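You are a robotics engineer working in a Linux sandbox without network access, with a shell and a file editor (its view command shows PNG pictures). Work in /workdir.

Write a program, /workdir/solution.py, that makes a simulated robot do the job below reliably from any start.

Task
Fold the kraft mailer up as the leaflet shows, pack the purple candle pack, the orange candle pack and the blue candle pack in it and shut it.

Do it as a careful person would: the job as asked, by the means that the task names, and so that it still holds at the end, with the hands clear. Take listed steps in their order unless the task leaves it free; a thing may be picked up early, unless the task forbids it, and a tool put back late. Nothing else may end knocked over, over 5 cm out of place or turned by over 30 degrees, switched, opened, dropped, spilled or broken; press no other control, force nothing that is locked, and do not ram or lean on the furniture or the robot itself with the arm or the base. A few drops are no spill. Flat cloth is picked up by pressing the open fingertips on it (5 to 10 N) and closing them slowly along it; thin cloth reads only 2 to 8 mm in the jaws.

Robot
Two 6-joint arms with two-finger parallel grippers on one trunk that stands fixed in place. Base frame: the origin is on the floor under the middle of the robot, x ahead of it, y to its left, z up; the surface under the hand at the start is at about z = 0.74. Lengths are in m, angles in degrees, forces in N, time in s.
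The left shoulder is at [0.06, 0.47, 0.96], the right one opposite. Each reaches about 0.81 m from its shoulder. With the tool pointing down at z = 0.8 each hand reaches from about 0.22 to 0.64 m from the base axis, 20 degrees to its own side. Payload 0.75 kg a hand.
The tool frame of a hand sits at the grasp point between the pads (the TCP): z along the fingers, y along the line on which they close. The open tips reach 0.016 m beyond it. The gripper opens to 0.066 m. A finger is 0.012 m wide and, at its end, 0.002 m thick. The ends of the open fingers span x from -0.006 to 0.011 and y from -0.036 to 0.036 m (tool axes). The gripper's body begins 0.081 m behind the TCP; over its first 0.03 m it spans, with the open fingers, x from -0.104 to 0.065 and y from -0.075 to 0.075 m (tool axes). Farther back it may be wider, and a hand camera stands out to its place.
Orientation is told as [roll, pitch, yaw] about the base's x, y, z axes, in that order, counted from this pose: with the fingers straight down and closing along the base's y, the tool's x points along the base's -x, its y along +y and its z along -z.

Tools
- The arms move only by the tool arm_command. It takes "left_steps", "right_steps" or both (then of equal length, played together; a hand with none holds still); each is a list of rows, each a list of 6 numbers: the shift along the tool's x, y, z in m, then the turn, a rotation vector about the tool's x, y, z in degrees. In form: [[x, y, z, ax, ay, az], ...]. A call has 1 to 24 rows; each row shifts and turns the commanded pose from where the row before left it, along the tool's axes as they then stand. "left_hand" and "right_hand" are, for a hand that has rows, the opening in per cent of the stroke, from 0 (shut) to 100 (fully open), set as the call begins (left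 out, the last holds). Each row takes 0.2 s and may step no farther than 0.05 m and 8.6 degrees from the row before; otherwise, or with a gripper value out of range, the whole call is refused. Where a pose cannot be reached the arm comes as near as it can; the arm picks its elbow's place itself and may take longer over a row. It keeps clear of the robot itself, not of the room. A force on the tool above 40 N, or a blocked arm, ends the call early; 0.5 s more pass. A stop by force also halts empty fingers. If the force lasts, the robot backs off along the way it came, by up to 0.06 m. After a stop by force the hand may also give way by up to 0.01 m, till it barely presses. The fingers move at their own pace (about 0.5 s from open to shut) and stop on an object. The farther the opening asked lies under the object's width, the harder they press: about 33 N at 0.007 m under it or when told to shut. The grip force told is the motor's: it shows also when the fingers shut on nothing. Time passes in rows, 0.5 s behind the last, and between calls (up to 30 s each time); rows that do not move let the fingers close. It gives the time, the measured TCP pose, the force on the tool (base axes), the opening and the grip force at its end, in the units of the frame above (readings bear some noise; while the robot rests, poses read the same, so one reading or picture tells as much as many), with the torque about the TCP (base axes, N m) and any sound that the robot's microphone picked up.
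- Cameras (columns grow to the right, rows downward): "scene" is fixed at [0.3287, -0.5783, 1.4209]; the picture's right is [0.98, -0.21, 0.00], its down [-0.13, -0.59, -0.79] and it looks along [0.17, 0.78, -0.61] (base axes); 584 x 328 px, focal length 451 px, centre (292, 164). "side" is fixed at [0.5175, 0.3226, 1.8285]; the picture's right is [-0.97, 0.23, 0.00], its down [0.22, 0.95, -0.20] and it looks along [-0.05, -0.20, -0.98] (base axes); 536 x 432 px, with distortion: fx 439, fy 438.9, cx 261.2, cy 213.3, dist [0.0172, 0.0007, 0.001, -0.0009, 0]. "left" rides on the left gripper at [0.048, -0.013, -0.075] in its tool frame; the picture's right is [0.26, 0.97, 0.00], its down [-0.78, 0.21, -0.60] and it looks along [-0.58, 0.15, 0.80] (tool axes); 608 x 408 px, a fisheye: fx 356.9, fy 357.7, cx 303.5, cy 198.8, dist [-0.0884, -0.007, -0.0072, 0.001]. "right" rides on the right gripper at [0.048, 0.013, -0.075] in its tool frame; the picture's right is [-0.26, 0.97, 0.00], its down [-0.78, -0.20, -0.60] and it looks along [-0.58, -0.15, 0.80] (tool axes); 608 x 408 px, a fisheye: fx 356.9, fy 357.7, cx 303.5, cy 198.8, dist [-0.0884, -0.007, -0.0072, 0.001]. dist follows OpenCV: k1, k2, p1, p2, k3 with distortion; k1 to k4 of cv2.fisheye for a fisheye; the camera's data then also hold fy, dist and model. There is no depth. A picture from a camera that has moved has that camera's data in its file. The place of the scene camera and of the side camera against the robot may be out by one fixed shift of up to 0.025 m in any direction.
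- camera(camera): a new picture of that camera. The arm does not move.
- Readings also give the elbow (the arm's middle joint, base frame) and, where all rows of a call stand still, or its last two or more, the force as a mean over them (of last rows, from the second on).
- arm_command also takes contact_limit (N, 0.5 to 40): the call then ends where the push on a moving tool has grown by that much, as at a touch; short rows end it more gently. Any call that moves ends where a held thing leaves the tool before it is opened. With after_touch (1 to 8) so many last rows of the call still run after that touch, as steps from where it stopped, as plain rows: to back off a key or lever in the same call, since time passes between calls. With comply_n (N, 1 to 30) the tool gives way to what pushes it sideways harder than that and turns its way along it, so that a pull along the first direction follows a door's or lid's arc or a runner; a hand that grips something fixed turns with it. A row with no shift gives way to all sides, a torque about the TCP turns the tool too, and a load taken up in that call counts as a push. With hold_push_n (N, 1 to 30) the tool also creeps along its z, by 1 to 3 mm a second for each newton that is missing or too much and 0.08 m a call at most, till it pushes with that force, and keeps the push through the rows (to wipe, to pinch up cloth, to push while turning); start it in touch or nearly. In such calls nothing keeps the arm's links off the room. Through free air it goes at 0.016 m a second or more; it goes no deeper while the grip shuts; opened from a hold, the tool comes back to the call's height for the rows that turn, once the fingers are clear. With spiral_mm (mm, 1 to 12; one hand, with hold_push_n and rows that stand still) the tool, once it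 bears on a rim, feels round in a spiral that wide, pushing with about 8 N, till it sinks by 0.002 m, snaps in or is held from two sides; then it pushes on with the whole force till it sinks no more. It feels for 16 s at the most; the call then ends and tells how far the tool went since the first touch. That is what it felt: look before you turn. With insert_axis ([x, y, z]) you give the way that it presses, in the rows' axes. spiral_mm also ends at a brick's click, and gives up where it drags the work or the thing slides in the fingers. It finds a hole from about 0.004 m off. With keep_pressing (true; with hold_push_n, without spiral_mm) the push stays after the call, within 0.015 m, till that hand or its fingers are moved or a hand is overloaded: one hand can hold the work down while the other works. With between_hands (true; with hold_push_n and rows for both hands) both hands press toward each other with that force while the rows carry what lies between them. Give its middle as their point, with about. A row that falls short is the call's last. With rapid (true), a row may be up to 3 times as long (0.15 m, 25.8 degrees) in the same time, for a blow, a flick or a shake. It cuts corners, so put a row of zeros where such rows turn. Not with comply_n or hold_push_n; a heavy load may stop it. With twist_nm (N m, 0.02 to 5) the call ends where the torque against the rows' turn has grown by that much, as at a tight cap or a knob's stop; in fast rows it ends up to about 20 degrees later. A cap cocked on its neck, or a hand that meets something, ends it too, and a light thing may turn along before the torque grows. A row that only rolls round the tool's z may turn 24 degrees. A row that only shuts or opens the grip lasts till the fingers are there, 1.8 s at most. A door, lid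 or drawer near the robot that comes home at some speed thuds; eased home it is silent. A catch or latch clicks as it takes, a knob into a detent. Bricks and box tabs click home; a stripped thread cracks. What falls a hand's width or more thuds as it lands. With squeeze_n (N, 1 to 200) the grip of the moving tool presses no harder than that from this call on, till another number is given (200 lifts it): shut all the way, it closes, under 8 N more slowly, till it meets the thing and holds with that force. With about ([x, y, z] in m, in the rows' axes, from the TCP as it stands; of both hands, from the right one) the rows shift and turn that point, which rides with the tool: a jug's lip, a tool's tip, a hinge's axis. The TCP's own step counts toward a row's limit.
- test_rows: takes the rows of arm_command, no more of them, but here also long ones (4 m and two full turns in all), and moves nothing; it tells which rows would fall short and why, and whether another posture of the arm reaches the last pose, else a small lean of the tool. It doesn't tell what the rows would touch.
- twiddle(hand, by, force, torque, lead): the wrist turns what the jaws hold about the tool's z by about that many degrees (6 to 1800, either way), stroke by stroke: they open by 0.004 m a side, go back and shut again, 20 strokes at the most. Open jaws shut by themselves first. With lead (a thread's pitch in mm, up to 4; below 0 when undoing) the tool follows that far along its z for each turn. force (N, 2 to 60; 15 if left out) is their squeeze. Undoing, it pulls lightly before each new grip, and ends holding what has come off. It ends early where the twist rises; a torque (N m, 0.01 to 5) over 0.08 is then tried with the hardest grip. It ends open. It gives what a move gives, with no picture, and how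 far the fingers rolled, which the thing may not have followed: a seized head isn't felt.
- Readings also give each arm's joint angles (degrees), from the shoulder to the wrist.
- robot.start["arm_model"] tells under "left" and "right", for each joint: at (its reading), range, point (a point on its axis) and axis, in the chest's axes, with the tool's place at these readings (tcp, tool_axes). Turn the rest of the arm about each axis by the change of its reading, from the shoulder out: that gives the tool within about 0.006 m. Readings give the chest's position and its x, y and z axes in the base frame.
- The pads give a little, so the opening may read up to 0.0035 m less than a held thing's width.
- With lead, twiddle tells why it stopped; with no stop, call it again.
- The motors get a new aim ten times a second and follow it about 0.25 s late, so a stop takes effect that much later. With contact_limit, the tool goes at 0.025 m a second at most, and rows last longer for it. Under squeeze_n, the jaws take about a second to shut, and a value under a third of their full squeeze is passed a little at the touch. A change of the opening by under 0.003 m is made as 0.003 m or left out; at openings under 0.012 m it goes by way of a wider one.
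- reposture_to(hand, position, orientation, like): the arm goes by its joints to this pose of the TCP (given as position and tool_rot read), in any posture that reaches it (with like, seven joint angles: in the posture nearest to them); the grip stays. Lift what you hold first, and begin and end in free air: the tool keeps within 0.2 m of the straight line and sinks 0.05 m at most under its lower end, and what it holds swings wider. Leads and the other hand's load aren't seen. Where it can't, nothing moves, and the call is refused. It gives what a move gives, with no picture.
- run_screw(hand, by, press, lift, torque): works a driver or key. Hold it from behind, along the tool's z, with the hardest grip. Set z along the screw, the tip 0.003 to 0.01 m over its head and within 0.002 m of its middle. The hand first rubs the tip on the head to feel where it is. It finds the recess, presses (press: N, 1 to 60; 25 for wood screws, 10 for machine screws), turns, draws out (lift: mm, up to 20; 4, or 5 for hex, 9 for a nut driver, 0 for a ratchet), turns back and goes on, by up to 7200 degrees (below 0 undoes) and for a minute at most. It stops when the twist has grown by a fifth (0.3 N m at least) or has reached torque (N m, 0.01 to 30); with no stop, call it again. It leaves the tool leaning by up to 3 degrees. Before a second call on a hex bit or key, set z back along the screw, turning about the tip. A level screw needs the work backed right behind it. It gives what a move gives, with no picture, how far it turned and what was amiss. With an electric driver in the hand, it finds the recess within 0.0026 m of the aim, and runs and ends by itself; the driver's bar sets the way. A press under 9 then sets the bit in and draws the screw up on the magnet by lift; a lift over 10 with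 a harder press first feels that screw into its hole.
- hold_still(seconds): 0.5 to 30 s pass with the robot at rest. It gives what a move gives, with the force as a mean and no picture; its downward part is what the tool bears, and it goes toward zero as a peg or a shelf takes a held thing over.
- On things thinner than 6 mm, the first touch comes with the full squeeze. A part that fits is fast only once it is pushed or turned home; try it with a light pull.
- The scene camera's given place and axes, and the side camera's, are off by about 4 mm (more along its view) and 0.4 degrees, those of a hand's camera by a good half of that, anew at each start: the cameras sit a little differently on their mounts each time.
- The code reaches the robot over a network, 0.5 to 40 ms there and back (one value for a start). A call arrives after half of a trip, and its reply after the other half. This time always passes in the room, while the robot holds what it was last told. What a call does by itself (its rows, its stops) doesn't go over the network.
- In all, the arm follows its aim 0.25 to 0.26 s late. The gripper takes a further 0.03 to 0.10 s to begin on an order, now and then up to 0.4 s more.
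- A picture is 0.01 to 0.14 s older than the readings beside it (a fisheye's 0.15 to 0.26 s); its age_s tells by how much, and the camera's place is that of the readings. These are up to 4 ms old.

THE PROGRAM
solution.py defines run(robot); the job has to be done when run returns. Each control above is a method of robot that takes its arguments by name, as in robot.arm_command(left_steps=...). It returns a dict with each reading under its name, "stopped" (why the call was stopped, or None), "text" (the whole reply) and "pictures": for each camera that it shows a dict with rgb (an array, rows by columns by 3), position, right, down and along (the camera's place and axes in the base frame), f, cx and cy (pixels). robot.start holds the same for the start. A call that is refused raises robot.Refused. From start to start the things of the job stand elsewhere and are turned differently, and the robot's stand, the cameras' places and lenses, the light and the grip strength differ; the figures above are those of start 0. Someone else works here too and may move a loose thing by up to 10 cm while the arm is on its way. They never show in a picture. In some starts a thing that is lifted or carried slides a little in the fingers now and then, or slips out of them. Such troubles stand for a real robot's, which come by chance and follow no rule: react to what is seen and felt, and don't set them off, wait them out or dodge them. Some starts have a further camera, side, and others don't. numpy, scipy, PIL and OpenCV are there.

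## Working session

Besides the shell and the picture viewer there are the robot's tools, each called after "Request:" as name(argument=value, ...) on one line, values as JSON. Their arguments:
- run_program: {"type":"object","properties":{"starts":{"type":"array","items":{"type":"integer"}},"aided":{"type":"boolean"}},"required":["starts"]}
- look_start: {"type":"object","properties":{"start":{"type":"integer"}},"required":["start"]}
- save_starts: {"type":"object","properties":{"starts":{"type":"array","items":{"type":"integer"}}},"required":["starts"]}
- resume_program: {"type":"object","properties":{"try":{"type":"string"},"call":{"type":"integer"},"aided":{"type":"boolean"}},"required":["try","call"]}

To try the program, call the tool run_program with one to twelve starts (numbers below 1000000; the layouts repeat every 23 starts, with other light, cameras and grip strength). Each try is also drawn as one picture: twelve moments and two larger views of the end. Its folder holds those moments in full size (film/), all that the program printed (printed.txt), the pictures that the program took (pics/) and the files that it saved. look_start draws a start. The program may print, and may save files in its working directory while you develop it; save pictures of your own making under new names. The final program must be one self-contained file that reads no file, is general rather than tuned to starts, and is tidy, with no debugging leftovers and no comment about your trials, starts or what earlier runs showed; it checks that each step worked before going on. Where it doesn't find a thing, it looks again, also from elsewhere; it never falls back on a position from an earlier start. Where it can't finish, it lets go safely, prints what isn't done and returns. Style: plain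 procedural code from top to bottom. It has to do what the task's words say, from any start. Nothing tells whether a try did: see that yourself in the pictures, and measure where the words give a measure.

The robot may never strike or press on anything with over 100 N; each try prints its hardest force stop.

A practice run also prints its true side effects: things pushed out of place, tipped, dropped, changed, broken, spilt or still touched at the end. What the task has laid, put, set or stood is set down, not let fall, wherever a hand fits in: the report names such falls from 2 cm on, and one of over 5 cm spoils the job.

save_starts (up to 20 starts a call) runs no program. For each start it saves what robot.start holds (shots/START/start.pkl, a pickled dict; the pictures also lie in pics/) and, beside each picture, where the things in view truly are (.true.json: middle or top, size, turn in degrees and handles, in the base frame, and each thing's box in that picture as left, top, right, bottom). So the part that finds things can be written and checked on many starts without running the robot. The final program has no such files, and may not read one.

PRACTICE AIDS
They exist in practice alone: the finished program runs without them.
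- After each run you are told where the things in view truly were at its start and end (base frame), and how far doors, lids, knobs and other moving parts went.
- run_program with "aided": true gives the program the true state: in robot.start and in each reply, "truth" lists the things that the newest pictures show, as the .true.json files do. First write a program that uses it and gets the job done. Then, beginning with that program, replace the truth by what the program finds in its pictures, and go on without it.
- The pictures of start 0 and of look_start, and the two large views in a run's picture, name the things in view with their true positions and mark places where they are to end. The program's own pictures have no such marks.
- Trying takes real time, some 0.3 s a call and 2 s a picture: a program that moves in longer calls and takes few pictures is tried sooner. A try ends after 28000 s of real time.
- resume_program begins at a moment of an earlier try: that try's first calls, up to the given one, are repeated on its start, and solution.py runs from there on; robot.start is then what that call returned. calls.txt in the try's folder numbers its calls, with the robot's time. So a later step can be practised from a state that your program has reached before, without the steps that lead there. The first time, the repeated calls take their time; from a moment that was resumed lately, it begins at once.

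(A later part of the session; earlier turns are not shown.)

Request:
run_program(starts=[0,2,1,3,4,6,7,8,10,11,12,13], aided=true)

```text
start 0: the program ran to its end; ended at 857 s after 604 calls; force stops 1, the hardest at 40 N; side effects: mailer is still touched; picture: runs/088_start0/film.png
truly, at the start (base frame, m): kraft mailer middle [0.428, 0.267, 0.741], turned -56.0 degrees; candle pack middle [0.304, -0.091, 0.787], turned -89.0 degrees; kraft mailer inside top [0.431, 0.269, 0.743], turned -56.0 degrees; candle pack middle [0.368, -0.09, 0.787], turned -89.0 degrees; candle pack middle [0.432, -0.089, 0.787], turned -89.0 degrees; kraft mailer front wall middle [0.356, 0.218, 0.741], turned to 0.0 degrees (shut 90.0, open 0.0); kraft mailer left front ear middle [0.288, 0.322, 0.741], turned to -0.0 degrees (shut 90.0, open 0.0); kraft mailer right front ear middle [0.427, 0.117, 0.741], turned to -0.0 degrees (shut 90.0, open 0.0); kraft mailer left outer wall middle [0.352, 0.379, 0.741], turned to -0.0 degrees (shut 90.0, open 0.0); kraft mailer right outer wall middle [0.504, 0.154, 0.741], turned to -0.0 degrees (shut 90.0, open 0.0); kraft mailer back wall middle [0.5, 0.315, 0.741], turned to -0.0 degrees (shut 90.0, open 0.0); kraft mailer left wall top middle [0.332, 0.409, 0.741], turned to 0.0 degrees (shut 90.0, open 0.0); order rack middle [0.368, -0.09, 0.756], turned -89.0 degrees; kraft mailer right wall top middle [0.524, 0.124, 0.741], turned to 0.0 degrees (shut 90.0, open 0.0); kraft mailer left back ear middle [0.429, 0.417, 0.741], turned to 0.0 degrees (shut 90.0, open 0.0); kraft mailer right back ear middle [0.568, 0.212, 0.741], turned to 0.0 degrees (shut 90.0, open 0.0)
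truly, at the end (base frame, m): kraft mailer middle [0.41, 0.225, 0.741], turned -99.0 degrees; candle pack middle [0.304, -0.091, 0.787], turned -89.0 degrees; kraft mailer inside top [0.414, 0.224, 0.743], turned -99.0 degrees; candle pack middle [0.368, -0.09, 0.787], turned -89.0 degrees; candle pack middle [0.432, -0.089, 0.787], turned -89.0 degrees; kraft mailer right outer wall middle [0.388, 0.09, 0.742], turned to 0.7 degrees (shut 90.0, open 0.0); kraft mailer right back ear middle [0.451, 0.093, 0.772], turned to -14.0 degrees (shut 90.0, open 0.0); kraft mailer right front ear middle [0.328, 0.114, 0.772], turned to -20.4 degrees (shut 90.0, open 0.0); kraft mailer right wall top middle [0.383, 0.055, 0.742], turned to 0.4 degrees (shut 90.0, open 0.0); kraft mailer right inner wall middle [0.377, 0.02, 0.743], turned to 0.0 degrees (shut 90.0, open 0.0); kraft mailer back wall middle [0.465, 0.216, 0.774], turned to 86.8 degrees (shut 90.0, open 0.0); kraft mailer right lid wing middle [0.454, 0.1, 0.859], turned to -6.8 degrees (shut 90.0, open 0.0); kraft mailer front wall middle [0.355, 0.234, 0.774], turned to 87.5 degrees (shut 90.0, open 0.0); kraft mailer lid middle [0.47, 0.215, 0.859], turned to -0.4 degrees (shut 90.0, open 0.0); kraft mailer left lid wing middle [0.488, 0.33, 0.859], turned to 0.4 degrees (shut 90.0, open 0.0); kraft mailer left front ear middle [0.376, 0.355, 0.773], turned to 4.4 degrees (shut 90.0, open 0.0)
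truly, parts that move: kraft mailer front wall turns from 90 (shut) to 0 (open) degrees: 0 at the start, 0 to 147.4 on the way, 87.5 at the end; kraft mailer left front ear turns from 90 (shut) to 0 (open) degrees: -0 at the start, -27.8 to 64.5 on the way, 4.4 at the end; kraft mailer right front ear turns from 90 (shut) to 0 (open) degrees: -0 at the start, -39.6 to 0.7 on the way, -20.4 at the end; kraft mailer left outer wall turns from 90 (shut) to 0 (open) degrees: -0 at the start, -0 to 0.1 on the way, -0 at the end; kraft mailer right outer wall turns from 90 (shut) to 0 (open) degrees: -0 at the start, -0 to 0.9 on the way, 0.7 at the end; kraft mailer back wall turns from 90 (shut) to 0 (open) degrees: -0 at the start, -0 to 148.9 on the way, 86.8 at the end; kraft mailer left wall top turns from 90 (shut) to 0 (open) degrees: 0 at the start, 0 to 1.2 on the way, 1.1 at the end; kraft mailer right wall top turns from 90 (shut) to 0 (open) degrees: 0 at the start, 0 to 0.4 on the way, 0.4 at the end
Trouble with placing the blank: the arm was stopped: stopped in row 4 (left hand): the force on the tool passed its limit at 40 N (the readings are from after the stop); the commanded pose is now the measured one.

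start 2: the program ran to its end; ended at 1756 s after 1221 calls; force stops 0; side effects: none; picture: runs/088_start2/film.png
truly, at the start (base frame, m): kraft mailer middle [0.355, 0.121, 0.741], turned -125.0 degrees; candle pack middle [0.317, -0.311, 0.787], turned -90.0 degrees; kraft mailer inside top [0.358, 0.119, 0.743], turned -125.0 degrees; candle pack middle [0.381, -0.311, 0.787], turned -90.0 degrees; candle pack middle [0.445, -0.311, 0.787], turned -90.0 degrees; order rack middle [0.381, -0.311, 0.756], turned -90.0 degrees; kraft mailer right outer wall middle [0.278, 0.009, 0.741], turned to -0.0 degrees (shut 90.0, open 0.0); kraft mailer right front ear middle [0.215, 0.067, 0.741], turned to -0.0 degrees (shut 90.0, open 0.0); kraft mailer right wall top middle [0.257, -0.021, 0.741], turned to -0.0 degrees (shut 90.0, open 0.0); kraft mailer front wall middle [0.284, 0.17, 0.741], turned to 0.0 degrees (shut 90.0, open 0.0); kraft mailer right back ear middle [0.355, -0.029, 0.741], turned to 0.0 degrees (shut 90.0, open 0.0); kraft mailer right inner wall middle [0.237, -0.05, 0.741], turned to 0.0 degrees (shut 90.0, open 0.0); kraft mailer back wall middle [0.426, 0.072, 0.741], turned to -0.0 degrees (shut 90.0, open 0.0); kraft mailer right lid wing middle [0.43, -0.072, 0.741], turned to 0.0 degrees (shut 90.0, open 0.0); red t-shirt middle [0.67, -0.457, 0.767], its own corners (two of the hem, then the upper outer ends) [[0.644, -0.534, 0.745], [0.567, -0.38, 0.745], [0.695, -0.393, 0.745], [0.683, -0.478, 0.745]], the middle of its top edge [0.697, -0.39, 0.746], 19% lying open; kraft mailer left front ear middle [0.355, 0.271, 0.741], turned to -0.0 degrees (shut 90.0, open 0.0)
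truly, at the end (base frame, m): kraft mailer middle [0.414, 0.193, 0.741], turned -79.0 degrees; candle pack middle [0.415, 0.229, 0.751], turned 5.0 degrees; candle pack middle [0.419, 0.217, 0.768], turned 3.0 degrees; candle pack middle [0.403, 0.207, 0.784], turned -5.0 degrees; kraft mailer left lid wing middle [0.4, 0.282, 0.832], turned to 95.1 degrees (shut 90.0, open 0.0); kraft mailer left wall top middle [0.396, 0.292, 0.806], turned to 91.3 degrees (shut 90.0, open 0.0); kraft mailer tuck flap middle [0.375, 0.186, 0.88], turned to 66.5 degrees (shut 90.0, open 0.0); kraft mailer right lid wing middle [0.433, 0.105, 0.832], turned to 95.1 degrees (shut 90.0, open 0.0); kraft mailer lid middle [0.435, 0.197, 0.847], turned to 38.9 degrees (shut 90.0, open 0.0); kraft mailer right wall top middle [0.433, 0.095, 0.806], turned to 90.7 degrees (shut 90.0, open 0.0); kraft mailer left outer wall middle [0.396, 0.295, 0.774], turned to 89.6 degrees (shut 90.0, open 0.0); kraft mailer left inner wall middle [0.397, 0.288, 0.774], turned to 88.1 degrees (shut 90.0, open 0.0); kraft mailer right outer wall middle [0.433, 0.092, 0.774], turned to 89.6 degrees (shut 90.0, open 0.0); kraft mailer right inner wall middle [0.432, 0.099, 0.774], turned to 88.7 degrees (shut 90.0, open 0.0); kraft mailer back wall middle [0.468, 0.203, 0.774], turned to 90.0 degrees (shut 90.0, open 0.0); kraft mailer front wall middle [0.362, 0.184, 0.774], turned to 90.6 degrees (shut 90.0, open 0.0)
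truly, parts that move: kraft mailer right outer wall turns from 90 (shut) to 0 (open) degrees: -0 at the start, -2.4 to 90.6 on the way, 89.6 at the end; kraft mailer right front ear turns from 90 (shut) to 0 (open) degrees: -0 at the start, -27.8 to 172 on the way, 89.5 at the end; kraft mailer right wall top turns from 90 (shut) to 0 (open) degrees: -0 at the start, -0 to 99 on the way, 90.7 at the end; kraft mailer front wall turns from 90 (shut) to 0 (open) degrees: 0 at the start, -0.1 to 148.5 on the way, 90.6 at the end; kraft mailer right back ear turns from 90 (shut) to 0 (open) degrees: 0 at the start, -35.2 to 172 on the way, 89.6 at the end; kraft mailer right inner wall turns from 90 (shut) to 0 (open) degrees: 0 at the start, 0 to 113 on the way, 88.7 at the end; kraft mailer back wall turns from 90 (shut) to 0 (open) degrees: -0 at the start, -0 to 150 on the way, 90 at the end; kraft mailer right lid wing turns from 90 (shut) to 0 (open) degrees: 0 at the start, 0 to 164.7 on the way, 95.1 at the end
Trouble with folding the tuck flap: the left arm cannot follow a move.

start 1: the program ran to its end; ended at 1596 s after 1059 calls; force stops 0; side effects: none; picture: runs/088_start1/film.png
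truly, at the start (base frame, m): kraft mailer middle [0.422, 0.154, 0.741], turned -55.0 degrees; candle pack middle [0.39, -0.156, 0.787], turned 174.0 degrees; kraft mailer inside top [0.425, 0.157, 0.743], turned -55.0 degrees; candle pack middle [0.383, -0.22, 0.787], turned 174.0 degrees; candle pack middle [0.377, -0.284, 0.787], turned 174.0 degrees; kraft mailer front wall middle [0.351, 0.105, 0.741], turned to 0.0 degrees (shut 90.0, open 0.0); kraft mailer left front ear middle [0.281, 0.207, 0.741], turned to -0.0 degrees (shut 90.0, open 0.0); kraft mailer left outer wall middle [0.344, 0.266, 0.741], turned to -0.0 degrees (shut 90.0, open 0.0); order rack middle [0.383, -0.22, 0.756], turned 174.0 degrees; kraft mailer left wall top middle [0.323, 0.295, 0.741], turned to 0.0 degrees (shut 90.0, open 0.0); kraft mailer right front ear middle [0.423, 0.004, 0.741], turned to -0.0 degrees (shut 90.0, open 0.0); kraft mailer left inner wall middle [0.303, 0.324, 0.741], turned to 0.0 degrees (shut 90.0, open 0.0); kraft mailer back wall middle [0.493, 0.204, 0.741], turned to -0.0 degrees (shut 90.0, open 0.0); kraft mailer left back ear middle [0.42, 0.305, 0.741], turned to 0.0 degrees (shut 90.0, open 0.0); kraft mailer right outer wall middle [0.5, 0.043, 0.741], turned to -0.0 degrees (shut 90.0, open 0.0); kraft mailer right wall top middle [0.52, 0.014, 0.741], turned to 0.0 degrees (shut 90.0, open 0.0)
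truly, at the end (base frame, m): kraft mailer left wall top middle [0.397, 0.283, 0.807], turned to 87.6 degrees (shut 90.0, open 0.0); kraft mailer right wall top middle [0.408, 0.083, 0.806], turned to 92.8 degrees (shut 90.0, open 0.0); kraft mailer left lid wing middle [0.399, 0.273, 0.78], turned to 95.2 degrees (shut 90.0, open 0.0); kraft mailer left outer wall middle [0.396, 0.286, 0.774], turned to 89.6 degrees (shut 90.0, open 0.0); kraft mailer left inner wall middle [0.397, 0.279, 0.775], turned to 91.8 degrees (shut 90.0, open 0.0); kraft mailer lid middle [0.403, 0.183, 0.804], turned to 91.3 degrees (shut 90.0, open 0.0); kraft mailer right outer wall middle [0.408, 0.079, 0.774], turned to 89.6 degrees (shut 90.0, open 0.0); kraft mailer right lid wing middle [0.409, 0.093, 0.78], turned to 94.7 degrees (shut 90.0, open 0.0); kraft mailer right inner wall middle [0.408, 0.087, 0.774], turned to 86.5 degrees (shut 90.0, open 0.0); kraft mailer front wall middle [0.348, 0.18, 0.774], turned to 89.2 degrees (shut 90.0, open 0.0); kraft mailer tuck flap middle [0.351, 0.18, 0.773], turned to 88.3 degrees (shut 90.0, open 0.0); kraft mailer back wall middle [0.456, 0.186, 0.774], turned to 91.2 degrees (shut 90.0, open 0.0); order rack middle [0.383, -0.222, 0.756], turned 175.0 degrees
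truly, parts that move: kraft mailer front wall turns from 90 (shut) to 0 (open) degrees: 0 at the start, -0.3 to 147.1 on the way, 89.2 at the end; kraft mailer left front ear turns from 90 (shut) to 0 (open) degrees: -0 at the start, -26.5 to 172 on the way, 89.5 at the end; kraft mailer left outer wall turns from 90 (shut) to 0 (open) degrees: -0 at the start, -0 to 90.7 on the way, 89.6 at the end; kraft mailer left wall top turns from 90 (shut) to 0 (open) degrees: 0 at the start, 0 to 98.2 on the way, 87.6 at the end; kraft mailer right front ear turns from 90 (shut) to 0 (open) degrees: -0 at the start, -25 to 172 on the way, 89.5 at the end; kraft mailer left inner wall turns from 90 (shut) to 0 (open) degrees: 0 at the start, 0 to 111.9 on the way, 91.8 at the end; kraft mailer back wall turns from 90 (shut) to 0 (open) degrees: -0 at the start, -0 to 149.5 on the way, 91.2 at the end; kraft mailer left back ear turns from 90 (shut) to 0 (open) degrees: 0 at the start, -32.9 to 164.3 on the way, 89.5 at the end

start 3: the program ran to its end; ended at 1751 s after 1226 calls; force stops 0; side effects: none; picture: runs/088_start3/film.png
truly, at the start (base frame, m): kraft mailer middle [0.362, 0.038, 0.741], turned -51.0 degrees; candle pack middle [0.321, -0.263, 0.787], turned -179.0 degrees; kraft mailer inside top [0.365, 0.041, 0.743], turned -51.0 degrees; candle pack middle [0.322, -0.327, 0.787], turned -179.0 degrees; candle pack middle [0.324, -0.391, 0.787], turned -179.0 degrees; kraft mailer front wall middle [0.295, -0.016, 0.741], turned to 0.0 degrees (shut 90.0, open 0.0); order rack middle [0.322, -0.327, 0.756], turned -179.0 degrees; kraft mailer left front ear middle [0.218, 0.08, 0.741], turned to -0.0 degrees (shut 90.0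, open 0.0); kraft mailer right front ear middle [0.374, -0.112, 0.741], turned to -0.0 degrees (shut 90.0, open 0.0); kraft mailer left outer wall middle [0.277, 0.144, 0.741], turned to -0.0 degrees (shut 90.0, open 0.0); red t-shirt middle [0.67, -0.457, 0.767], its own corners (two of the hem, then the upper outer ends) [[0.644, -0.534, 0.745], [0.567, -0.38, 0.745], [0.695, -0.393, 0.745], [0.683, -0.478, 0.745]], the middle of its top edge [0.697, -0.39, 0.746], 19% lying open; kraft mailer right outer wall middle [0.448, -0.067, 0.741], turned to -0.0 degrees (shut 90.0, open 0.0); kraft mailer back wall middle [0.43, 0.093, 0.741], turned to -0.0 degrees (shut 90.0, open 0.0); kraft mailer left wall top middle [0.254, 0.171, 0.741], turned to -0.0 degrees (shut 90.0, open 0.0); plastic tray middle [0.65, -0.47, 0.758], turned -90.0 degrees; kraft mailer left back ear middle [0.35, 0.188, 0.741], turned to 0.0 degrees (shut 90.0, open 0.0)
truly, at the end (base frame, m): kraft mailer middle [0.428, 0.188, 0.741], turned -72.0 degrees; candle pack middle [0.419, 0.138, 0.789], turned -81.0 degrees; candle pack middle [0.419, 0.217, 0.768], turned 8.0 degrees; candle pack middle [0.424, 0.216, 0.751], turned 9.0 degrees; kraft mailer left lid wing middle [0.408, 0.276, 0.84], turned to 94.3 degrees (shut 90.0, open 0.0); kraft mailer tuck flap middle [0.403, 0.18, 0.898], turned to 59.1 degrees (shut 90.0, open 0.0); kraft mailer left wall top middle [0.397, 0.284, 0.807], turned to 89.1 degrees (shut 90.0, open 0.0); kraft mailer lid middle [0.455, 0.197, 0.852], turned to 30.4 degrees (shut 90.0, open 0.0); kraft mailer right lid wing middle [0.464, 0.102, 0.84], turned to 88.5 degrees (shut 90.0, open 0.0); kraft mailer left outer wall middle [0.396, 0.287, 0.774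], turned to 89.6 degrees (shut 90.0, open 0.0); kraft mailer left inner wall middle [0.399, 0.28, 0.775], turned to 90.3 degrees (shut 90.0, open 0.0); kraft mailer right wall top middle [0.459, 0.093, 0.807], turned to 89.1 degrees (shut 90.0, open 0.0); kraft mailer right outer wall middle [0.46, 0.09, 0.774], turned to 89.6 degrees (shut 90.0, open 0.0); kraft mailer back wall middle [0.48, 0.205, 0.774], turned to 89.4 degrees (shut 90.0, open 0.0); kraft mailer front wall middle [0.377, 0.172, 0.774], turned to 90.6 degrees (shut 90.0, open 0.0); order rack middle [0.322, -0.327, 0.756], turned -179.0 degrees
truly, parts that move: kraft mailer front wall turns from 90 (shut) to 0 (open) degrees: 0 at the start, 0 to 146.9 on the way, 90.6 at the end; kraft mailer left front ear turns from 90 (shut) to 0 (open) degrees: -0 at the start, -26.2 to 172 on the way, 89.5 at the end; kraft mailer right front ear turns from 90 (shut) to 0 (open) degrees: -0 at the start, -24.7 to 172 on the way, 89.5 at the end; kraft mailer left outer wall turns from 90 (shut) to 0 (open) degrees: -0 at the start, -0 to 90.5 on the way, 89.6 at the end; kraft mailer right outer wall turns from 90 (shut) to 0 (open) degrees: -0 at the start, -0.5 to 90.7 on the way, 89.6 at the end; kraft mailer back wall turns from 90 (shut) to 0 (open) degrees: -0 at the start, -0 to 145.7 on the way, 89.4 at the end; kraft mailer left wall top turns from 90 (shut) to 0 (open) degrees: -0 at the start, -0 to 98.8 on the way, 89.1 at the end; kraft mailer left back ear turns from 90 (shut) to 0 (open) degrees: 0 at the start, -37.8 to 161.3 on the way, 89.5 at the end

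start 4: the program ran to its end; ended at 1807 s after 1263 calls; force stops 0; side effects: none; picture: runs/088_start4/film.png
truly, at the start (base frame, m): kraft mailer middle [0.423, 0.273, 0.741], turned -76.0 degrees; candle pack middle [0.297, -0.113, 0.787], turned -81.0 degrees; kraft mailer inside top [0.427, 0.274, 0.743], turned -76.0 degrees; candle pack middle [0.36, -0.103, 0.787], turned -81.0 degrees; candle pack middle [0.423, -0.092, 0.787], turned -81.0 degrees; order rack middle [0.36, -0.103, 0.756], turned -81.0 degrees; kraft mailer front wall middle [0.339, 0.252, 0.741], turned to 0.0 degrees (shut 90.0, open 0.0); kraft mailer left front ear middle [0.31, 0.372, 0.741], turned to -0.0 degrees (shut 90.0, open 0.0); kraft mailer left outer wall middle [0.389, 0.405, 0.741], turned to -0.0 degrees (shut 90.0, open 0.0); kraft mailer right front ear middle [0.371, 0.132, 0.741], turned to -0.0 degrees (shut 90.0, open 0.0); kraft mailer back wall middle [0.507, 0.295, 0.741], turned to -0.0 degrees (shut 90.0, open 0.0); kraft mailer right outer wall middle [0.456, 0.142, 0.741], turned to -0.0 degrees (shut 90.0, open 0.0); kraft mailer left wall top middle [0.381, 0.44, 0.741], turned to 0.0 degrees (shut 90.0, open 0.0); kraft mailer left back ear middle [0.475, 0.414, 0.741], turned to 0.0 degrees (shut 90.0, open 0.0); kraft mailer left inner wall middle [0.372, 0.474, 0.741], turned to 0.0 degrees (shut 90.0, open 0.0); kraft mailer right wall top middle [0.465, 0.107, 0.741], turned to 0.0 degrees (shut 90.0, open 0.0)
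truly, at the end (base frame, m): kraft mailer left wall top middle [0.421, 0.289, 0.806], turned to 91.4 degrees (shut 90.0, open 0.0); kraft mailer left lid wing middle [0.422, 0.278, 0.78], turned to 94.8 degrees (shut 90.0, open 0.0); kraft mailer right wall top middle [0.424, 0.088, 0.806], turned to 93.0 degrees (shut 90.0, open 0.0); kraft mailer left outer wall middle [0.421, 0.292, 0.774], turned to 89.6 degrees (shut 90.0, open 0.0); kraft mailer left inner wall middle [0.421, 0.285, 0.774], turned to 88.0 degrees (shut 90.0, open 0.0); kraft mailer lid middle [0.423, 0.188, 0.804], turned to 91.5 degrees (shut 90.0, open 0.0); kraft mailer right outer wall middle [0.424, 0.085, 0.774], turned to 89.6 degrees (shut 90.0, open 0.0); kraft mailer right lid wing middle [0.425, 0.098, 0.78], turned to 94.2 degrees (shut 90.0, open 0.0); kraft mailer right inner wall middle [0.424, 0.092, 0.774], turned to 86.4 degrees (shut 90.0, open 0.0); kraft mailer front wall middle [0.368, 0.188, 0.774], turned to 89.3 degrees (shut 90.0, open 0.0); kraft mailer tuck flap middle [0.371, 0.188, 0.773], turned to 88.1 degrees (shut 90.0, open 0.0); order rack middle [0.361, -0.102, 0.756], turned -81.0 degrees; kraft mailer back wall middle [0.476, 0.189, 0.774], turned to 91.0 degrees (shut 90.0, open 0.0); red t-shirt middle [0.67, -0.257, 0.767], its own corners (two of the hem, then the upper outer ends) [[0.644, -0.334, 0.745], [0.567, -0.179, 0.745], [0.696, -0.192, 0.745], [0.683, -0.278, 0.745]], the middle of its top edge [0.697, -0.19, 0.746], 19% lying open; plastic tray middle [0.65, -0.27, 0.758], turned -90.0 degrees
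truly, parts that move: kraft mailer front wall turns from 90 (shut) to 0 (open) degrees: 0 at the start, 0 to 145.3 on the way, 89.3 at the end; kraft mailer left front ear turns from 90 (shut) to 0 (open) degrees: -0 at the start, -22.1 to 172 on the way, 89.5 at the end; kraft mailer left outer wall turns from 90 (shut) to 0 (open) degrees: -0 at the start, -0 to 90.6 on the way, 89.6 at the end; kraft mailer right front ear turns from 90 (shut) to 0 (open) degrees: -0 at the start, -22.1 to 172 on the way, 89.5 at the end; kraft mailer back wall turns from 90 (shut) to 0 (open) degrees: -0 at the start, -0 to 155.6 on the way, 91 at the end; kraft mailer right outer wall turns from 90 (shut) to 0 (open) degrees: -0 at the start, -1.7 to 90.4 on the way, 89.6 at the end; kraft mailer left wall top turns from 90 (shut) to 0 (open) degrees: 0 at the start, 0 to 98.9 on the way, 91.4 at the end; kraft mailer left back ear turns from 90 (shut) to 0 (open) degrees: 0 at the start, -55.5 to 164.5 on the way, 89.5 at the end

start 6: the program ran to its end; ended at 1616 s after 1084 calls; force stops 0; side effects: none; picture: runs/088_start6/film.png
truly, at the start (base frame, m): kraft mailer middle [0.365, 0.181, 0.741], turned -99.0 degrees; candle pack middle [0.308, -0.13, 0.787], turned -85.0 degrees; kraft mailer inside top [0.369, 0.18, 0.743], turned -99.0 degrees; candle pack middle [0.372, -0.124, 0.787], turned -85.0 degrees; candle pack middle [0.436, -0.118, 0.787], turned -85.0 degrees; kraft mailer front wall middle [0.28, 0.195, 0.741], turned to 0.0 degrees (shut 90.0, open 0.0); kraft mailer right outer wall middle [0.344, 0.047, 0.741], turned to -0.0 degrees (shut 90.0, open 0.0); kraft mailer right front ear middle [0.261, 0.072, 0.741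], turned to -0.0 degrees (shut 90.0, open 0.0); kraft mailer right wall top middle [0.338, 0.011, 0.741], turned to 0.0 degrees (shut 90.0, open 0.0); kraft mailer back wall middle [0.451, 0.167, 0.741], turned to -0.0 degrees (shut 90.0, open 0.0); kraft mailer right back ear middle [0.43, 0.045, 0.741], turned to 0.0 degrees (shut 90.0, open 0.0); kraft mailer right inner wall middle [0.332, -0.023, 0.741], turned to 0.0 degrees (shut 90.0, open 0.0); kraft mailer left front ear middle [0.3, 0.317, 0.741], turned to -0.0 degrees (shut 90.0, open 0.0); kraft mailer left outer wall middle [0.386, 0.315, 0.741], turned to -0.0 degrees (shut 90.0, open 0.0); kraft mailer lid middle [0.534, 0.154, 0.741], turned to -0.0 degrees (shut 90.0, open 0.0); kraft mailer right lid wing middle [0.516, 0.04, 0.741], turned to 0.0 degrees (shut 90.0, open 0.0)
truly, at the end (base frame, m): kraft mailer left wall top middle [0.399, 0.282, 0.806], turned to 91.0 degrees (shut 90.0, open 0.0); kraft mailer left lid wing middle [0.401, 0.272, 0.78], turned to 93.8 degrees (shut 90.0, open 0.0); kraft mailer left outer wall middle [0.399, 0.286, 0.774], turned to 89.6 degrees (shut 90.0, open 0.0); kraft mailer left inner wall middle [0.399, 0.278, 0.774], turned to 88.3 degrees (shut 90.0, open 0.0); kraft mailer right wall top middle [0.401, 0.082, 0.806], turned to 92.6 degrees (shut 90.0, open 0.0); kraft mailer lid middle [0.4, 0.182, 0.804], turned to 91.3 degrees (shut 90.0, open 0.0); kraft mailer right outer wall middle [0.401, 0.078, 0.774], turned to 89.6 degrees (shut 90.0, open 0.0); kraft mailer right lid wing middle [0.402, 0.091, 0.78], turned to 92.7 degrees (shut 90.0, open 0.0); kraft mailer right inner wall middle [0.401, 0.086, 0.774], turned to 86.8 degrees (shut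 90.0, open 0.0); kraft mailer front wall middle [0.346, 0.182, 0.774], turned to 89.2 degrees (shut 90.0, open 0.0); kraft mailer tuck flap middle [0.349, 0.182, 0.773], turned to 88.3 degrees (shut 90.0, open 0.0); kraft mailer back wall middle [0.453, 0.182, 0.774], turned to 91.2 degrees (shut 90.0, open 0.0); order rack middle [0.372, -0.124, 0.756], turned -84.0 degrees; red t-shirt middle [0.67, -0.257, 0.767], its own corners (two of the hem, then the upper outer ends) [[0.644, -0.334, 0.745], [0.567, -0.18, 0.745], [0.695, -0.193, 0.745], [0.683, -0.278, 0.745]], the middle of its top edge [0.697, -0.19, 0.746], 19% lying open; plastic tray middle [0.65, -0.27, 0.758], turned -90.0 degrees
truly, parts that move: kraft mailer front wall turns from 90 (shut) to 0 (open) degrees: 0 at the start, 0 to 148.1 on the way, 89.2 at the end; kraft mailer right outer wall turns from 90 (shut) to 0 (open) degrees: -0 at the start, -0.1 to 90.7 on the way, 89.6 at the end; kraft mailer right front ear turns from 90 (shut) to 0 (open) degrees: -0 at the start, -27.8 to 172 on the way, 89.5 at the end; kraft mailer right wall top turns from 90 (shut) to 0 (open) degrees: 0 at the start, 0 to 99.1 on the way, 92.6 at the end; kraft mailer back wall turns from 90 (shut) to 0 (open) degrees: -0 at the start, -0 to 152.5 on the way, 91.2 at the end; kraft mailer right back ear turns from 90 (shut) to 0 (open) degrees: 0 at the start, -44.9 to 172 on the way, 89.9 at the end; kraft mailer right inner wall turns from 90 (shut) to 0 (open) degrees: 0 at the start, 0 to 111.2 on the way, 86.8 at the end; kraft mailer left front ear turns from 90 (shut) to 0 (open) degrees: -0 at the start, -27.9 to 172 on the way, 89.5 at the end
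Trouble with packing a candle pack: a pack has slipped out of the fingers.

start 7: the program ran to its end; ended at 768 s after 454 calls; force stops 0; side effects: mailer is still touched; picture: runs/088_start7/film.png
truly, at the start (base frame, m): kraft mailer middle [0.334, 0.185, 0.741], turned -109.0 degrees; candle pack middle [0.306, -0.174, 0.787], turned -79.0 degrees; kraft mailer inside top [0.337, 0.184, 0.743], turned -109.0 degrees; candle pack middle [0.369, -0.162, 0.787], turned -79.0 degrees; candle pack middle [0.432, -0.149, 0.787], turned -79.0 degrees; order rack middle [0.369, -0.162, 0.756], turned -79.0 degrees; kraft mailer right outer wall middle [0.29, 0.056, 0.741], turned to -0.0 degrees (shut 90.0, open 0.0); kraft mailer right back ear middle [0.374, 0.041, 0.741], turned to 0.0 degrees (shut 90.0, open 0.0); kraft mailer back wall middle [0.416, 0.157, 0.741], turned to -0.0 degrees (shut 90.0, open 0.0); kraft mailer right inner wall middle [0.267, -0.011, 0.741], turned to 0.0 degrees (shut 90.0, open 0.0); kraft mailer right wall top middle [0.278, 0.022, 0.741], turned to 0.0 degrees (shut 90.0, open 0.0); kraft mailer right front ear middle [0.213, 0.095, 0.741], turned to -0.0 degrees (shut 90.0, open 0.0); kraft mailer front wall middle [0.252, 0.213, 0.741], turned to -0.0 degrees (shut 90.0, open 0.0); kraft mailer right lid wing middle [0.459, 0.02, 0.741], turned to 0.0 degrees (shut 90.0, open 0.0); kraft mailer lid middle [0.496, 0.13, 0.741], turned to -0.0 degrees (shut 90.0, open 0.0); kraft mailer left back ear middle [0.454, 0.275, 0.741], turned to 0.0 degrees (shut 90.0, open 0.0)
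truly, at the end (base frame, m): kraft mailer middle [0.357, 0.227, 0.741], turned -80.0 degrees; candle pack middle [0.306, -0.174, 0.787], turned -79.0 degrees; kraft mailer inside top [0.361, 0.228, 0.743], turned -80.0 degrees; candle pack middle [0.369, -0.162, 0.787], turned -79.0 degrees; candle pack middle [0.432, -0.149, 0.787], turned -79.0 degrees; kraft mailer right outer wall middle [0.381, 0.094, 0.742], turned to 0.5 degrees (shut 90.0, open 0.0); kraft mailer right back ear middle [0.442, 0.12, 0.773], turned to -30.5 degrees (shut 90.0, open 0.0); kraft mailer right wall top middle [0.387, 0.058, 0.742], turned to 1.1 degrees (shut 90.0, open 0.0); kraft mailer right front ear middle [0.319, 0.095, 0.772], turned to -11.8 degrees (shut 90.0, open 0.0); kraft mailer right lid wing middle [0.425, 0.122, 0.859], turned to 0.1 degrees (shut 90.0, open 0.0); kraft mailer right inner wall middle [0.393, 0.024, 0.744], turned to 0.7 degrees (shut 90.0, open 0.0); kraft mailer back wall middle [0.409, 0.237, 0.774], turned to 92.5 degrees (shut 90.0, open 0.0); kraft mailer left lid wing middle [0.385, 0.35, 0.859], turned to -1.1 degrees (shut 90.0, open 0.0); kraft mailer front wall middle [0.302, 0.218, 0.774], turned to 86.0 degrees (shut 90.0, open 0.0); kraft mailer tuck flap middle [0.4, 0.235, 0.94], turned to 0.2 degrees (shut 90.0, open 0.0); kraft mailer lid middle [0.405, 0.236, 0.859], turned to 0.5 degrees (shut 90.0, open 0.0)
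truly, parts that move: kraft mailer right outer wall turns from 90 (shut) to 0 (open) degrees: -0 at the start, -2 to 3.1 on the way, 0.5 at the end; kraft mailer right back ear turns from 90 (shut) to 0 (open) degrees: 0 at the start, -56.6 to 0.6 on the way, -30.5 at the end; kraft mailer back wall turns from 90 (shut) to 0 (open) degrees: -0 at the start, -0 to 152.5 on the way, 92.5 at the end; kraft mailer right inner wall turns from 90 (shut) to 0 (open) degrees: 0 at the start, 0 to 0.7 on the way, 0.7 at the end; kraft mailer right wall top turns from 90 (shut) to 0 (open) degrees: 0 at the start, -0.4 to 1.3 on the way, 1.1 at the end; kraft mailer right front ear turns from 90 (shut) to 0 (open) degrees: -0 at the start, -27.1 to 0.1 on the way, -11.8 at the end; kraft mailer front wall turns from 90 (shut) to 0 (open) degrees: -0 at the start, -0.3 to 147.7 on the way, 86 at the end; kraft mailer right lid wing turns from 90 (shut) to 0 (open) degrees: 0 at the start, -0.1 to 0.5 on the way, 0.1 at the end

start 8: the program ran to its end; ended at 1678 s after 1064 calls; force stops 0; side effects: none; picture: runs/088_start8/film.png
truly, at the start (base frame, m): kraft mailer middle [0.355, 0.211, 0.741], turned -59.0 degrees; candle pack middle [0.289, -0.142, 0.787], turned -99.0 degrees; kraft mailer inside top [0.359, 0.213, 0.743], turned -59.0 degrees; candle pack middle [0.352, -0.152, 0.787], turned -99.0 degrees; candle pack middle [0.415, -0.162, 0.787], turned -99.0 degrees; kraft mailer back wall middle [0.43, 0.255, 0.741], turned to -0.0 degrees (shut 90.0, open 0.0); kraft mailer front wall middle [0.281, 0.166, 0.741], turned to 0.0 degrees (shut 90.0, open 0.0); kraft mailer right outer wall middle [0.426, 0.094, 0.741], turned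 to -0.0 degrees (shut 90.0, open 0.0); order rack middle [0.352, -0.152, 0.756], turned -99.0 degrees; kraft mailer right back ear middle [0.492, 0.149, 0.741], turned to 0.0 degrees (shut 90.0, open 0.0); kraft mailer left outer wall middle [0.285, 0.327, 0.741], turned to -0.0 degrees (shut 90.0, open 0.0); kraft mailer right front ear middle [0.346, 0.061, 0.741], turned to -0.0 degrees (shut 90.0, open 0.0); kraft mailer left back ear middle [0.364, 0.361, 0.741], turned to 0.0 degrees (shut 90.0, open 0.0); kraft mailer left front ear middle [0.219, 0.273, 0.741], turned to -0.0 degrees (shut 90.0, open 0.0); kraft mailer right wall top middle [0.444, 0.063, 0.741], turned to 0.0 degrees (shut 90.0, open 0.0); kraft mailer lid middle [0.502, 0.299, 0.741], turned to -0.0 degrees (shut 90.0, open 0.0)
truly, at the end (base frame, m): kraft mailer left wall top middle [0.394, 0.29, 0.806], turned to 91.0 degrees (shut 90.0, open 0.0); kraft mailer left lid wing middle [0.396, 0.28, 0.78], turned to 94.8 degrees (shut 90.0, open 0.0); kraft mailer left outer wall middle [0.394, 0.294, 0.774], turned to 89.6 degrees (shut 90.0, open 0.0); kraft mailer left inner wall middle [0.394, 0.286, 0.774], turned to 88.4 degrees (shut 90.0, open 0.0); kraft mailer right wall top middle [0.394, 0.09, 0.806], turned to 91.9 degrees (shut 90.0, open 0.0); kraft mailer lid middle [0.394, 0.19, 0.804], turned to 91.2 degrees (shut 90.0, open 0.0); kraft mailer right outer wall middle [0.393, 0.087, 0.774], turned to 89.6 degrees (shut 90.0, open 0.0); kraft mailer right lid wing middle [0.395, 0.1, 0.78], turned to 93.9 degrees (shut 90.0, open 0.0); kraft mailer right inner wall middle [0.394, 0.094, 0.774], turned to 87.4 degrees (shut 90.0, open 0.0); kraft mailer front wall middle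 [0.339, 0.19, 0.774], turned to 89.2 degrees (shut 90.0, open 0.0); kraft mailer tuck flap middle [0.342, 0.19, 0.773], turned to 88.4 degrees (shut 90.0, open 0.0); kraft mailer back wall middle [0.447, 0.19, 0.774], turned to 91.2 degrees (shut 90.0, open 0.0); order rack middle [0.352, -0.152, 0.756], turned -99.0 degrees
truly, parts that move: kraft mailer back wall turns from 90 (shut) to 0 (open) degrees: -0 at the start, -0 to 153.3 on the way, 91.2 at the end; kraft mailer front wall turns from 90 (shut) to 0 (open) degrees: 0 at the start, 0 to 148.5 on the way, 89.2 at the end; kraft mailer right outer wall turns from 90 (shut) to 0 (open) degrees: -0 at the start, -1.9 to 90.6 on the way, 89.6 at the end; kraft mailer right back ear turns from 90 (shut) to 0 (open) degrees: 0 at the start, -47.6 to 169.5 on the way, 89.6 at the end; kraft mailer left outer wall turns from 90 (shut) to 0 (open) degrees: -0 at the start, -0 to 90.6 on the way, 89.6 at the end; kraft mailer right front ear turns from 90 (shut) to 0 (open) degrees: -0 at the start, -28 to 172 on the way, 89.5 at the end; kraft mailer left back ear turns from 90 (shut) to 0 (open) degrees: 0 at the start, -47.6 to 163 on the way, 89.5 at the end; kraft mailer left front ear turns from 90 (shut) to 0 (open) degrees: -0 at the start, -29.6 to 172 on the way, 89.5 at the end
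Trouble with packing a candle pack: a pack has slipped out of the fingers.

start 10: the program ran to its end; ended at 1780 s after 1126 calls; force stops 1, the hardest at 40 N; side effects: none; picture: runs/088_start10/film.png
truly, at the start (base frame, m): kraft mailer middle [0.437, 0.205, 0.741], turned -59.0 degrees; candle pack middle [0.315, -0.103, 0.787], turned -91.0 degrees; kraft mailer inside top [0.44, 0.207, 0.743], turned -59.0 degrees; candle pack middle [0.379, -0.104, 0.787], turned -91.0 degrees; candle pack middle [0.443, -0.105, 0.787], turned -91.0 degrees; kraft mailer front wall middle [0.363, 0.161, 0.741], turned to 0.0 degrees (shut 90.0, open 0.0); kraft mailer left outer wall middle [0.367, 0.322, 0.741], turned to -0.0 degrees (shut 90.0, open 0.0); kraft mailer left front ear middle [0.3, 0.267, 0.741], turned to -0.0 degrees (shut 90.0, open 0.0); order rack middle [0.379, -0.104, 0.756], turned -91.0 degrees; kraft mailer back wall middle [0.511, 0.25, 0.741], turned to -0.0 degrees (shut 90.0, open 0.0); kraft mailer left wall top middle [0.349, 0.352, 0.741], turned to 0.0 degrees (shut 90.0, open 0.0); kraft mailer left back ear middle [0.446, 0.355, 0.741], turned to 0.0 degrees (shut 90.0, open 0.0); kraft mailer left inner wall middle [0.33, 0.383, 0.741], turned to 0.0 degrees (shut 90.0, open 0.0); kraft mailer right front ear middle [0.428, 0.055, 0.741], turned to -0.0 degrees (shut 90.0, open 0.0); kraft mailer right outer wall middle [0.507, 0.089, 0.741], turned to -0.0 degrees (shut 90.0, open 0.0); kraft mailer right back ear middle [0.574, 0.143, 0.741], turned to 0.0 degrees (shut 90.0, open 0.0)
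truly, at the end (base frame, m): kraft mailer left wall top middle [0.393, 0.296, 0.806], turned to 91.0 degrees (shut 90.0, open 0.0); kraft mailer left lid wing middle [0.396, 0.286, 0.78], turned to 95.4 degrees (shut 90.0, open 0.0); kraft mailer right wall top middle [0.42, 0.097, 0.806], turned to 92.7 degrees (shut 90.0, open 0.0); kraft mailer left outer wall middle [0.393, 0.299, 0.774], turned to 89.6 degrees (shut 90.0, open 0.0); kraft mailer left inner wall middle [0.394, 0.292, 0.774], turned to 88.4 degrees (shut 90.0, open 0.0); kraft mailer lid middle [0.407, 0.197, 0.804], turned to 91.3 degrees (shut 90.0, open 0.0); kraft mailer right outer wall middle [0.421, 0.094, 0.774], turned to 89.6 degrees (shut 90.0, open 0.0); order rack middle [0.377, -0.104, 0.756], turned -91.0 degrees; kraft mailer right lid wing middle [0.42, 0.108, 0.78], turned to 95.4 degrees (shut 90.0, open 0.0); kraft mailer right inner wall middle [0.42, 0.101, 0.774], turned to 86.7 degrees (shut 90.0, open 0.0); kraft mailer back wall middle [0.46, 0.204, 0.774], turned to 91.2 degrees (shut 90.0, open 0.0); kraft mailer front wall middle [0.353, 0.189, 0.774], turned to 89.2 degrees (shut 90.0, open 0.0); kraft mailer tuck flap middle [0.356, 0.19, 0.773], turned to 88.3 degrees (shut 90.0, open 0.0); red t-shirt middle [0.67, -0.257, 0.767], its own corners (two of the hem, then the upper outer ends) [[0.644, -0.334, 0.745], [0.567, -0.18, 0.745], [0.695, -0.193, 0.745], [0.683, -0.278, 0.745]], the middle of its top edge [0.697, -0.19, 0.746], 19% lying open; plastic tray middle [0.65, -0.27, 0.758], turned -90.0 degrees
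truly, parts that move: kraft mailer front wall turns from 90 (shut) to 0 (open) degrees: 0 at the start, -0.2 to 145.5 on the way, 89.2 at the end; kraft mailer left outer wall turns from 90 (shut) to 0 (open) degrees: -0 at the start, -0 to 90.7 on the way, 89.6 at the end; kraft mailer left front ear turns from 90 (shut) to 0 (open) degrees: -0 at the start, -22.5 to 172 on the way, 89.5 at the end; kraft mailer back wall turns from 90 (shut) to 0 (open) degrees: -0 at the start, -0 to 150.3 on the way, 91.2 at the end; kraft mailer left wall top turns from 90 (shut) to 0 (open) degrees: 0 at the start, 0 to 98.6 on the way, 91 at the end; kraft mailer left back ear turns from 90 (shut) to 0 (open) degrees: 0 at the start, -36.4 to 164.5 on the way, 89.7 at the end; kraft mailer left inner wall turns from 90 (shut) to 0 (open) degrees: 0 at the start, -0.1 to 110.4 on the way, 88.4 at the end; kraft mailer right front ear turns from 90 (shut) to 0 (open) degrees: -0 at the start, -24.2 to 172 on the way, 89.5 at the end

start 11: the program ran to its end; ended at 783 s after 483 calls; force stops 0; side effects: none; picture: runs/088_start11/film.png
truly, at the start (base frame, m): kraft mailer middle [0.357, 0.204, 0.741], turned -61.0 degrees; candle pack middle [0.306, -0.162, 0.787], turned -94.0 degrees; kraft mailer inside top [0.361, 0.206, 0.743], turned -61.0 degrees; candle pack middle [0.37, -0.167, 0.787], turned -94.0 degrees; candle pack middle [0.434, -0.172, 0.787], turned -94.0 degrees; kraft mailer front wall middle [0.282, 0.162, 0.741], turned to 0.0 degrees (shut 90.0, open 0.0); kraft mailer right front ear middle [0.344, 0.054, 0.741], turned to -0.0 degrees (shut 90.0, open 0.0); kraft mailer right outer wall middle [0.424, 0.085,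 0.741], turned to -0.0 degrees (shut 90.0, open 0.0); order rack middle [0.37, -0.167, 0.756], turned -94.0 degrees; kraft mailer right wall top middle [0.442, 0.054, 0.741], turned to 0.0 degrees (shut 90.0, open 0.0); kraft mailer back wall middle [0.433, 0.247, 0.741], turned to -0.0 degrees (shut 90.0, open 0.0); kraft mailer left front ear middle [0.222, 0.27, 0.741], turned to -0.0 degrees (shut 90.0, open 0.0); kraft mailer right back ear middle [0.492, 0.138, 0.741], turned to 0.0 degrees (shut 90.0, open 0.0); kraft mailer left outer wall middle [0.29, 0.322, 0.741], turned to -0.0 degrees (shut 90.0, open 0.0); kraft mailer right inner wall middle [0.459, 0.024, 0.741], turned to 0.0 degrees (shut 90.0, open 0.0); kraft mailer left wall top middle [0.273, 0.354, 0.741], turned to -0.0 degrees (shut 90.0, open 0.0)
truly, at the end (base frame, m): kraft mailer middle [0.393, 0.237, 0.741], turned -100.0 degrees; candle pack middle [0.306, -0.162, 0.787], turned -94.0 degrees; kraft mailer inside top [0.397, 0.236, 0.743], turned -100.0 degrees; candle pack middle [0.37, -0.167, 0.787], turned -94.0 degrees; candle pack middle [0.434, -0.172, 0.787], turned -94.0 degrees; kraft mailer right lid wing middle [0.475, 0.105, 0.849], turned to 0.2 degrees (shut 90.0, open 0.0); kraft mailer left front ear middle [0.358, 0.369, 0.772], turned to -3.2 degrees (shut 90.0, open 0.0); kraft mailer left lid wing middle [0.526, 0.327, 0.843], turned to -36.7 degrees (shut 90.0, open 0.0); kraft mailer left back ear middle [0.454, 0.325, 0.78], turned to 96.1 degrees (shut 90.0, open 0.0); kraft mailer right front ear middle [0.313, 0.125, 0.772], turned to -9.8 degrees (shut 90.0, open 0.0); kraft mailer tuck flap middle [0.527, 0.214, 0.922], turned to 0.1 degrees (shut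 90.0, open 0.0); kraft mailer right inner wall middle [0.358, 0.033, 0.743], turned to 0.4 degrees (shut 90.0, open 0.0); kraft mailer lid middle [0.494, 0.22, 0.849], turned to -0.5 degrees (shut 90.0, open 0.0); kraft mailer right wall top middle [0.364, 0.068, 0.742], turned to 1.1 degrees (shut 90.0, open 0.0); kraft mailer right back ear middle [0.442, 0.103, 0.768], turned to -9.6 degrees (shut 90.0, open 0.0); kraft mailer left outer wall middle [0.416, 0.371, 0.742], turned to 0.0 degrees (shut 90.0, open 0.0)
truly, parts that move: kraft mailer front wall turns from 90 (shut) to 0 (open) degrees: 0 at the start, 0 to 146.5 on the way, 86.7 at the end; kraft mailer right front ear turns from 90 (shut) to 0 (open) degrees: -0 at the start, -23.4 to 0.2 on the way, -9.8 at the end; kraft mailer right outer wall turns from 90 (shut) to 0 (open) degrees: -0 at the start, -0 to 1.1 on the way, 0.4 at the end; kraft mailer right wall top turns from 90 (shut) to 0 (open) degrees: 0 at the start, -0.3 to 1.5 on the way, 1.1 at the end; kraft mailer back wall turns from 90 (shut) to 0 (open) degrees: -0 at the start, -0 to 148.5 on the way, 65.9 at the end; kraft mailer left front ear turns from 90 (shut) to 0 (open) degrees: -0 at the start, -25.1 to 62.4 on the way, -3.2 at the end; kraft mailer right back ear turns from 90 (shut) to 0 (open) degrees: 0 at the start, -28.8 to 1.1 on the way, -9.6 at the end; kraft mailer left outer wall turns from 90 (shut) to 0 (open) degrees: -0 at the start, -0 to 0.1 on the way, 0 at the end
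Trouble with righting the back wall: the left hand finds no room to work.
Trouble with righting the back wall: the left hand finds no room to work.

start 12: the program ran to its end; ended at 1714 s after 1183 calls; force stops 0; side effects: none; picture: runs/088_start12/film.png
truly, at the start (base frame, m): kraft mailer middle [0.398, 0.108, 0.741], turned -59.0 degrees; candle pack middle [0.369, -0.212, 0.787], turned -88.0 degrees; kraft mailer inside top [0.401, 0.11, 0.743], turned -59.0 degrees; candle pack middle [0.433, -0.21, 0.787], turned -88.0 degrees; candle pack middle [0.497, -0.209, 0.787], turned -88.0 degrees; order rack middle [0.433, -0.21, 0.756], turned -88.0 degrees; kraft mailer right front ear middle [0.387, -0.042, 0.741], turned to -0.0 degrees (shut 90.0, open 0.0); kraft mailer front wall middle [0.323, 0.064, 0.741], turned to 0.0 degrees (shut 90.0, open 0.0); kraft mailer left front ear middle [0.261, 0.171, 0.741], turned to -0.0 degrees (shut 90.0, open 0.0); kraft mailer left outer wall middle [0.328, 0.225, 0.741], turned to -0.0 degrees (shut 90.0, open 0.0); kraft mailer right inner wall middle [0.503, -0.07, 0.741], turned to 0.0 degrees (shut 90.0, open 0.0); kraft mailer right wall top middle [0.485, -0.04, 0.741], turned to 0.0 degrees (shut 90.0, open 0.0); kraft mailer left wall top middle [0.31, 0.256, 0.741], turned to -0.0 degrees (shut 90.0, open 0.0); kraft mailer right outer wall middle [0.467, -0.009, 0.741], turned to -0.0 degrees (shut 90.0, open 0.0); kraft mailer back wall middle [0.472, 0.152, 0.741], turned to -0.0 degrees (shut 90.0, open 0.0); kraft mailer left back ear middle [0.408, 0.258, 0.741], turned to 0.0 degrees (shut 90.0, open 0.0)
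truly, at the end (base frame, m): kraft mailer left wall top middle [0.411, 0.282, 0.806], turned to 90.8 degrees (shut 90.0, open 0.0); kraft mailer right wall top middle [0.415, 0.082, 0.806], turned to 92.0 degrees (shut 90.0, open 0.0); kraft mailer left lid wing middle [0.412, 0.272, 0.78], turned to 95.5 degrees (shut 90.0, open 0.0); kraft mailer left outer wall middle [0.411, 0.286, 0.774], turned to 89.6 degrees (shut 90.0, open 0.0); kraft mailer left inner wall middle [0.411, 0.278, 0.774], turned to 88.5 degrees (shut 90.0, open 0.0); kraft mailer lid middle [0.413, 0.182, 0.804], turned to 91.4 degrees (shut 90.0, open 0.0); kraft mailer right outer wall middle [0.415, 0.079, 0.774], turned to 89.6 degrees (shut 90.0, open 0.0); kraft mailer right lid wing middle [0.416, 0.092, 0.78], turned to 95.4 degrees (shut 90.0, open 0.0); kraft mailer right inner wall middle [0.415, 0.086, 0.774], turned to 87.4 degrees (shut 90.0, open 0.0); kraft mailer front wall middle [0.358, 0.181, 0.774], turned to 89.3 degrees (shut 90.0, open 0.0); kraft mailer tuck flap middle [0.361, 0.181, 0.773], turned to 88.2 degrees (shut 90.0, open 0.0); kraft mailer back wall middle [0.466, 0.183, 0.774], turned to 91.1 degrees (shut 90.0, open 0.0); order rack middle [0.431, -0.211, 0.756], turned -88.0 degrees
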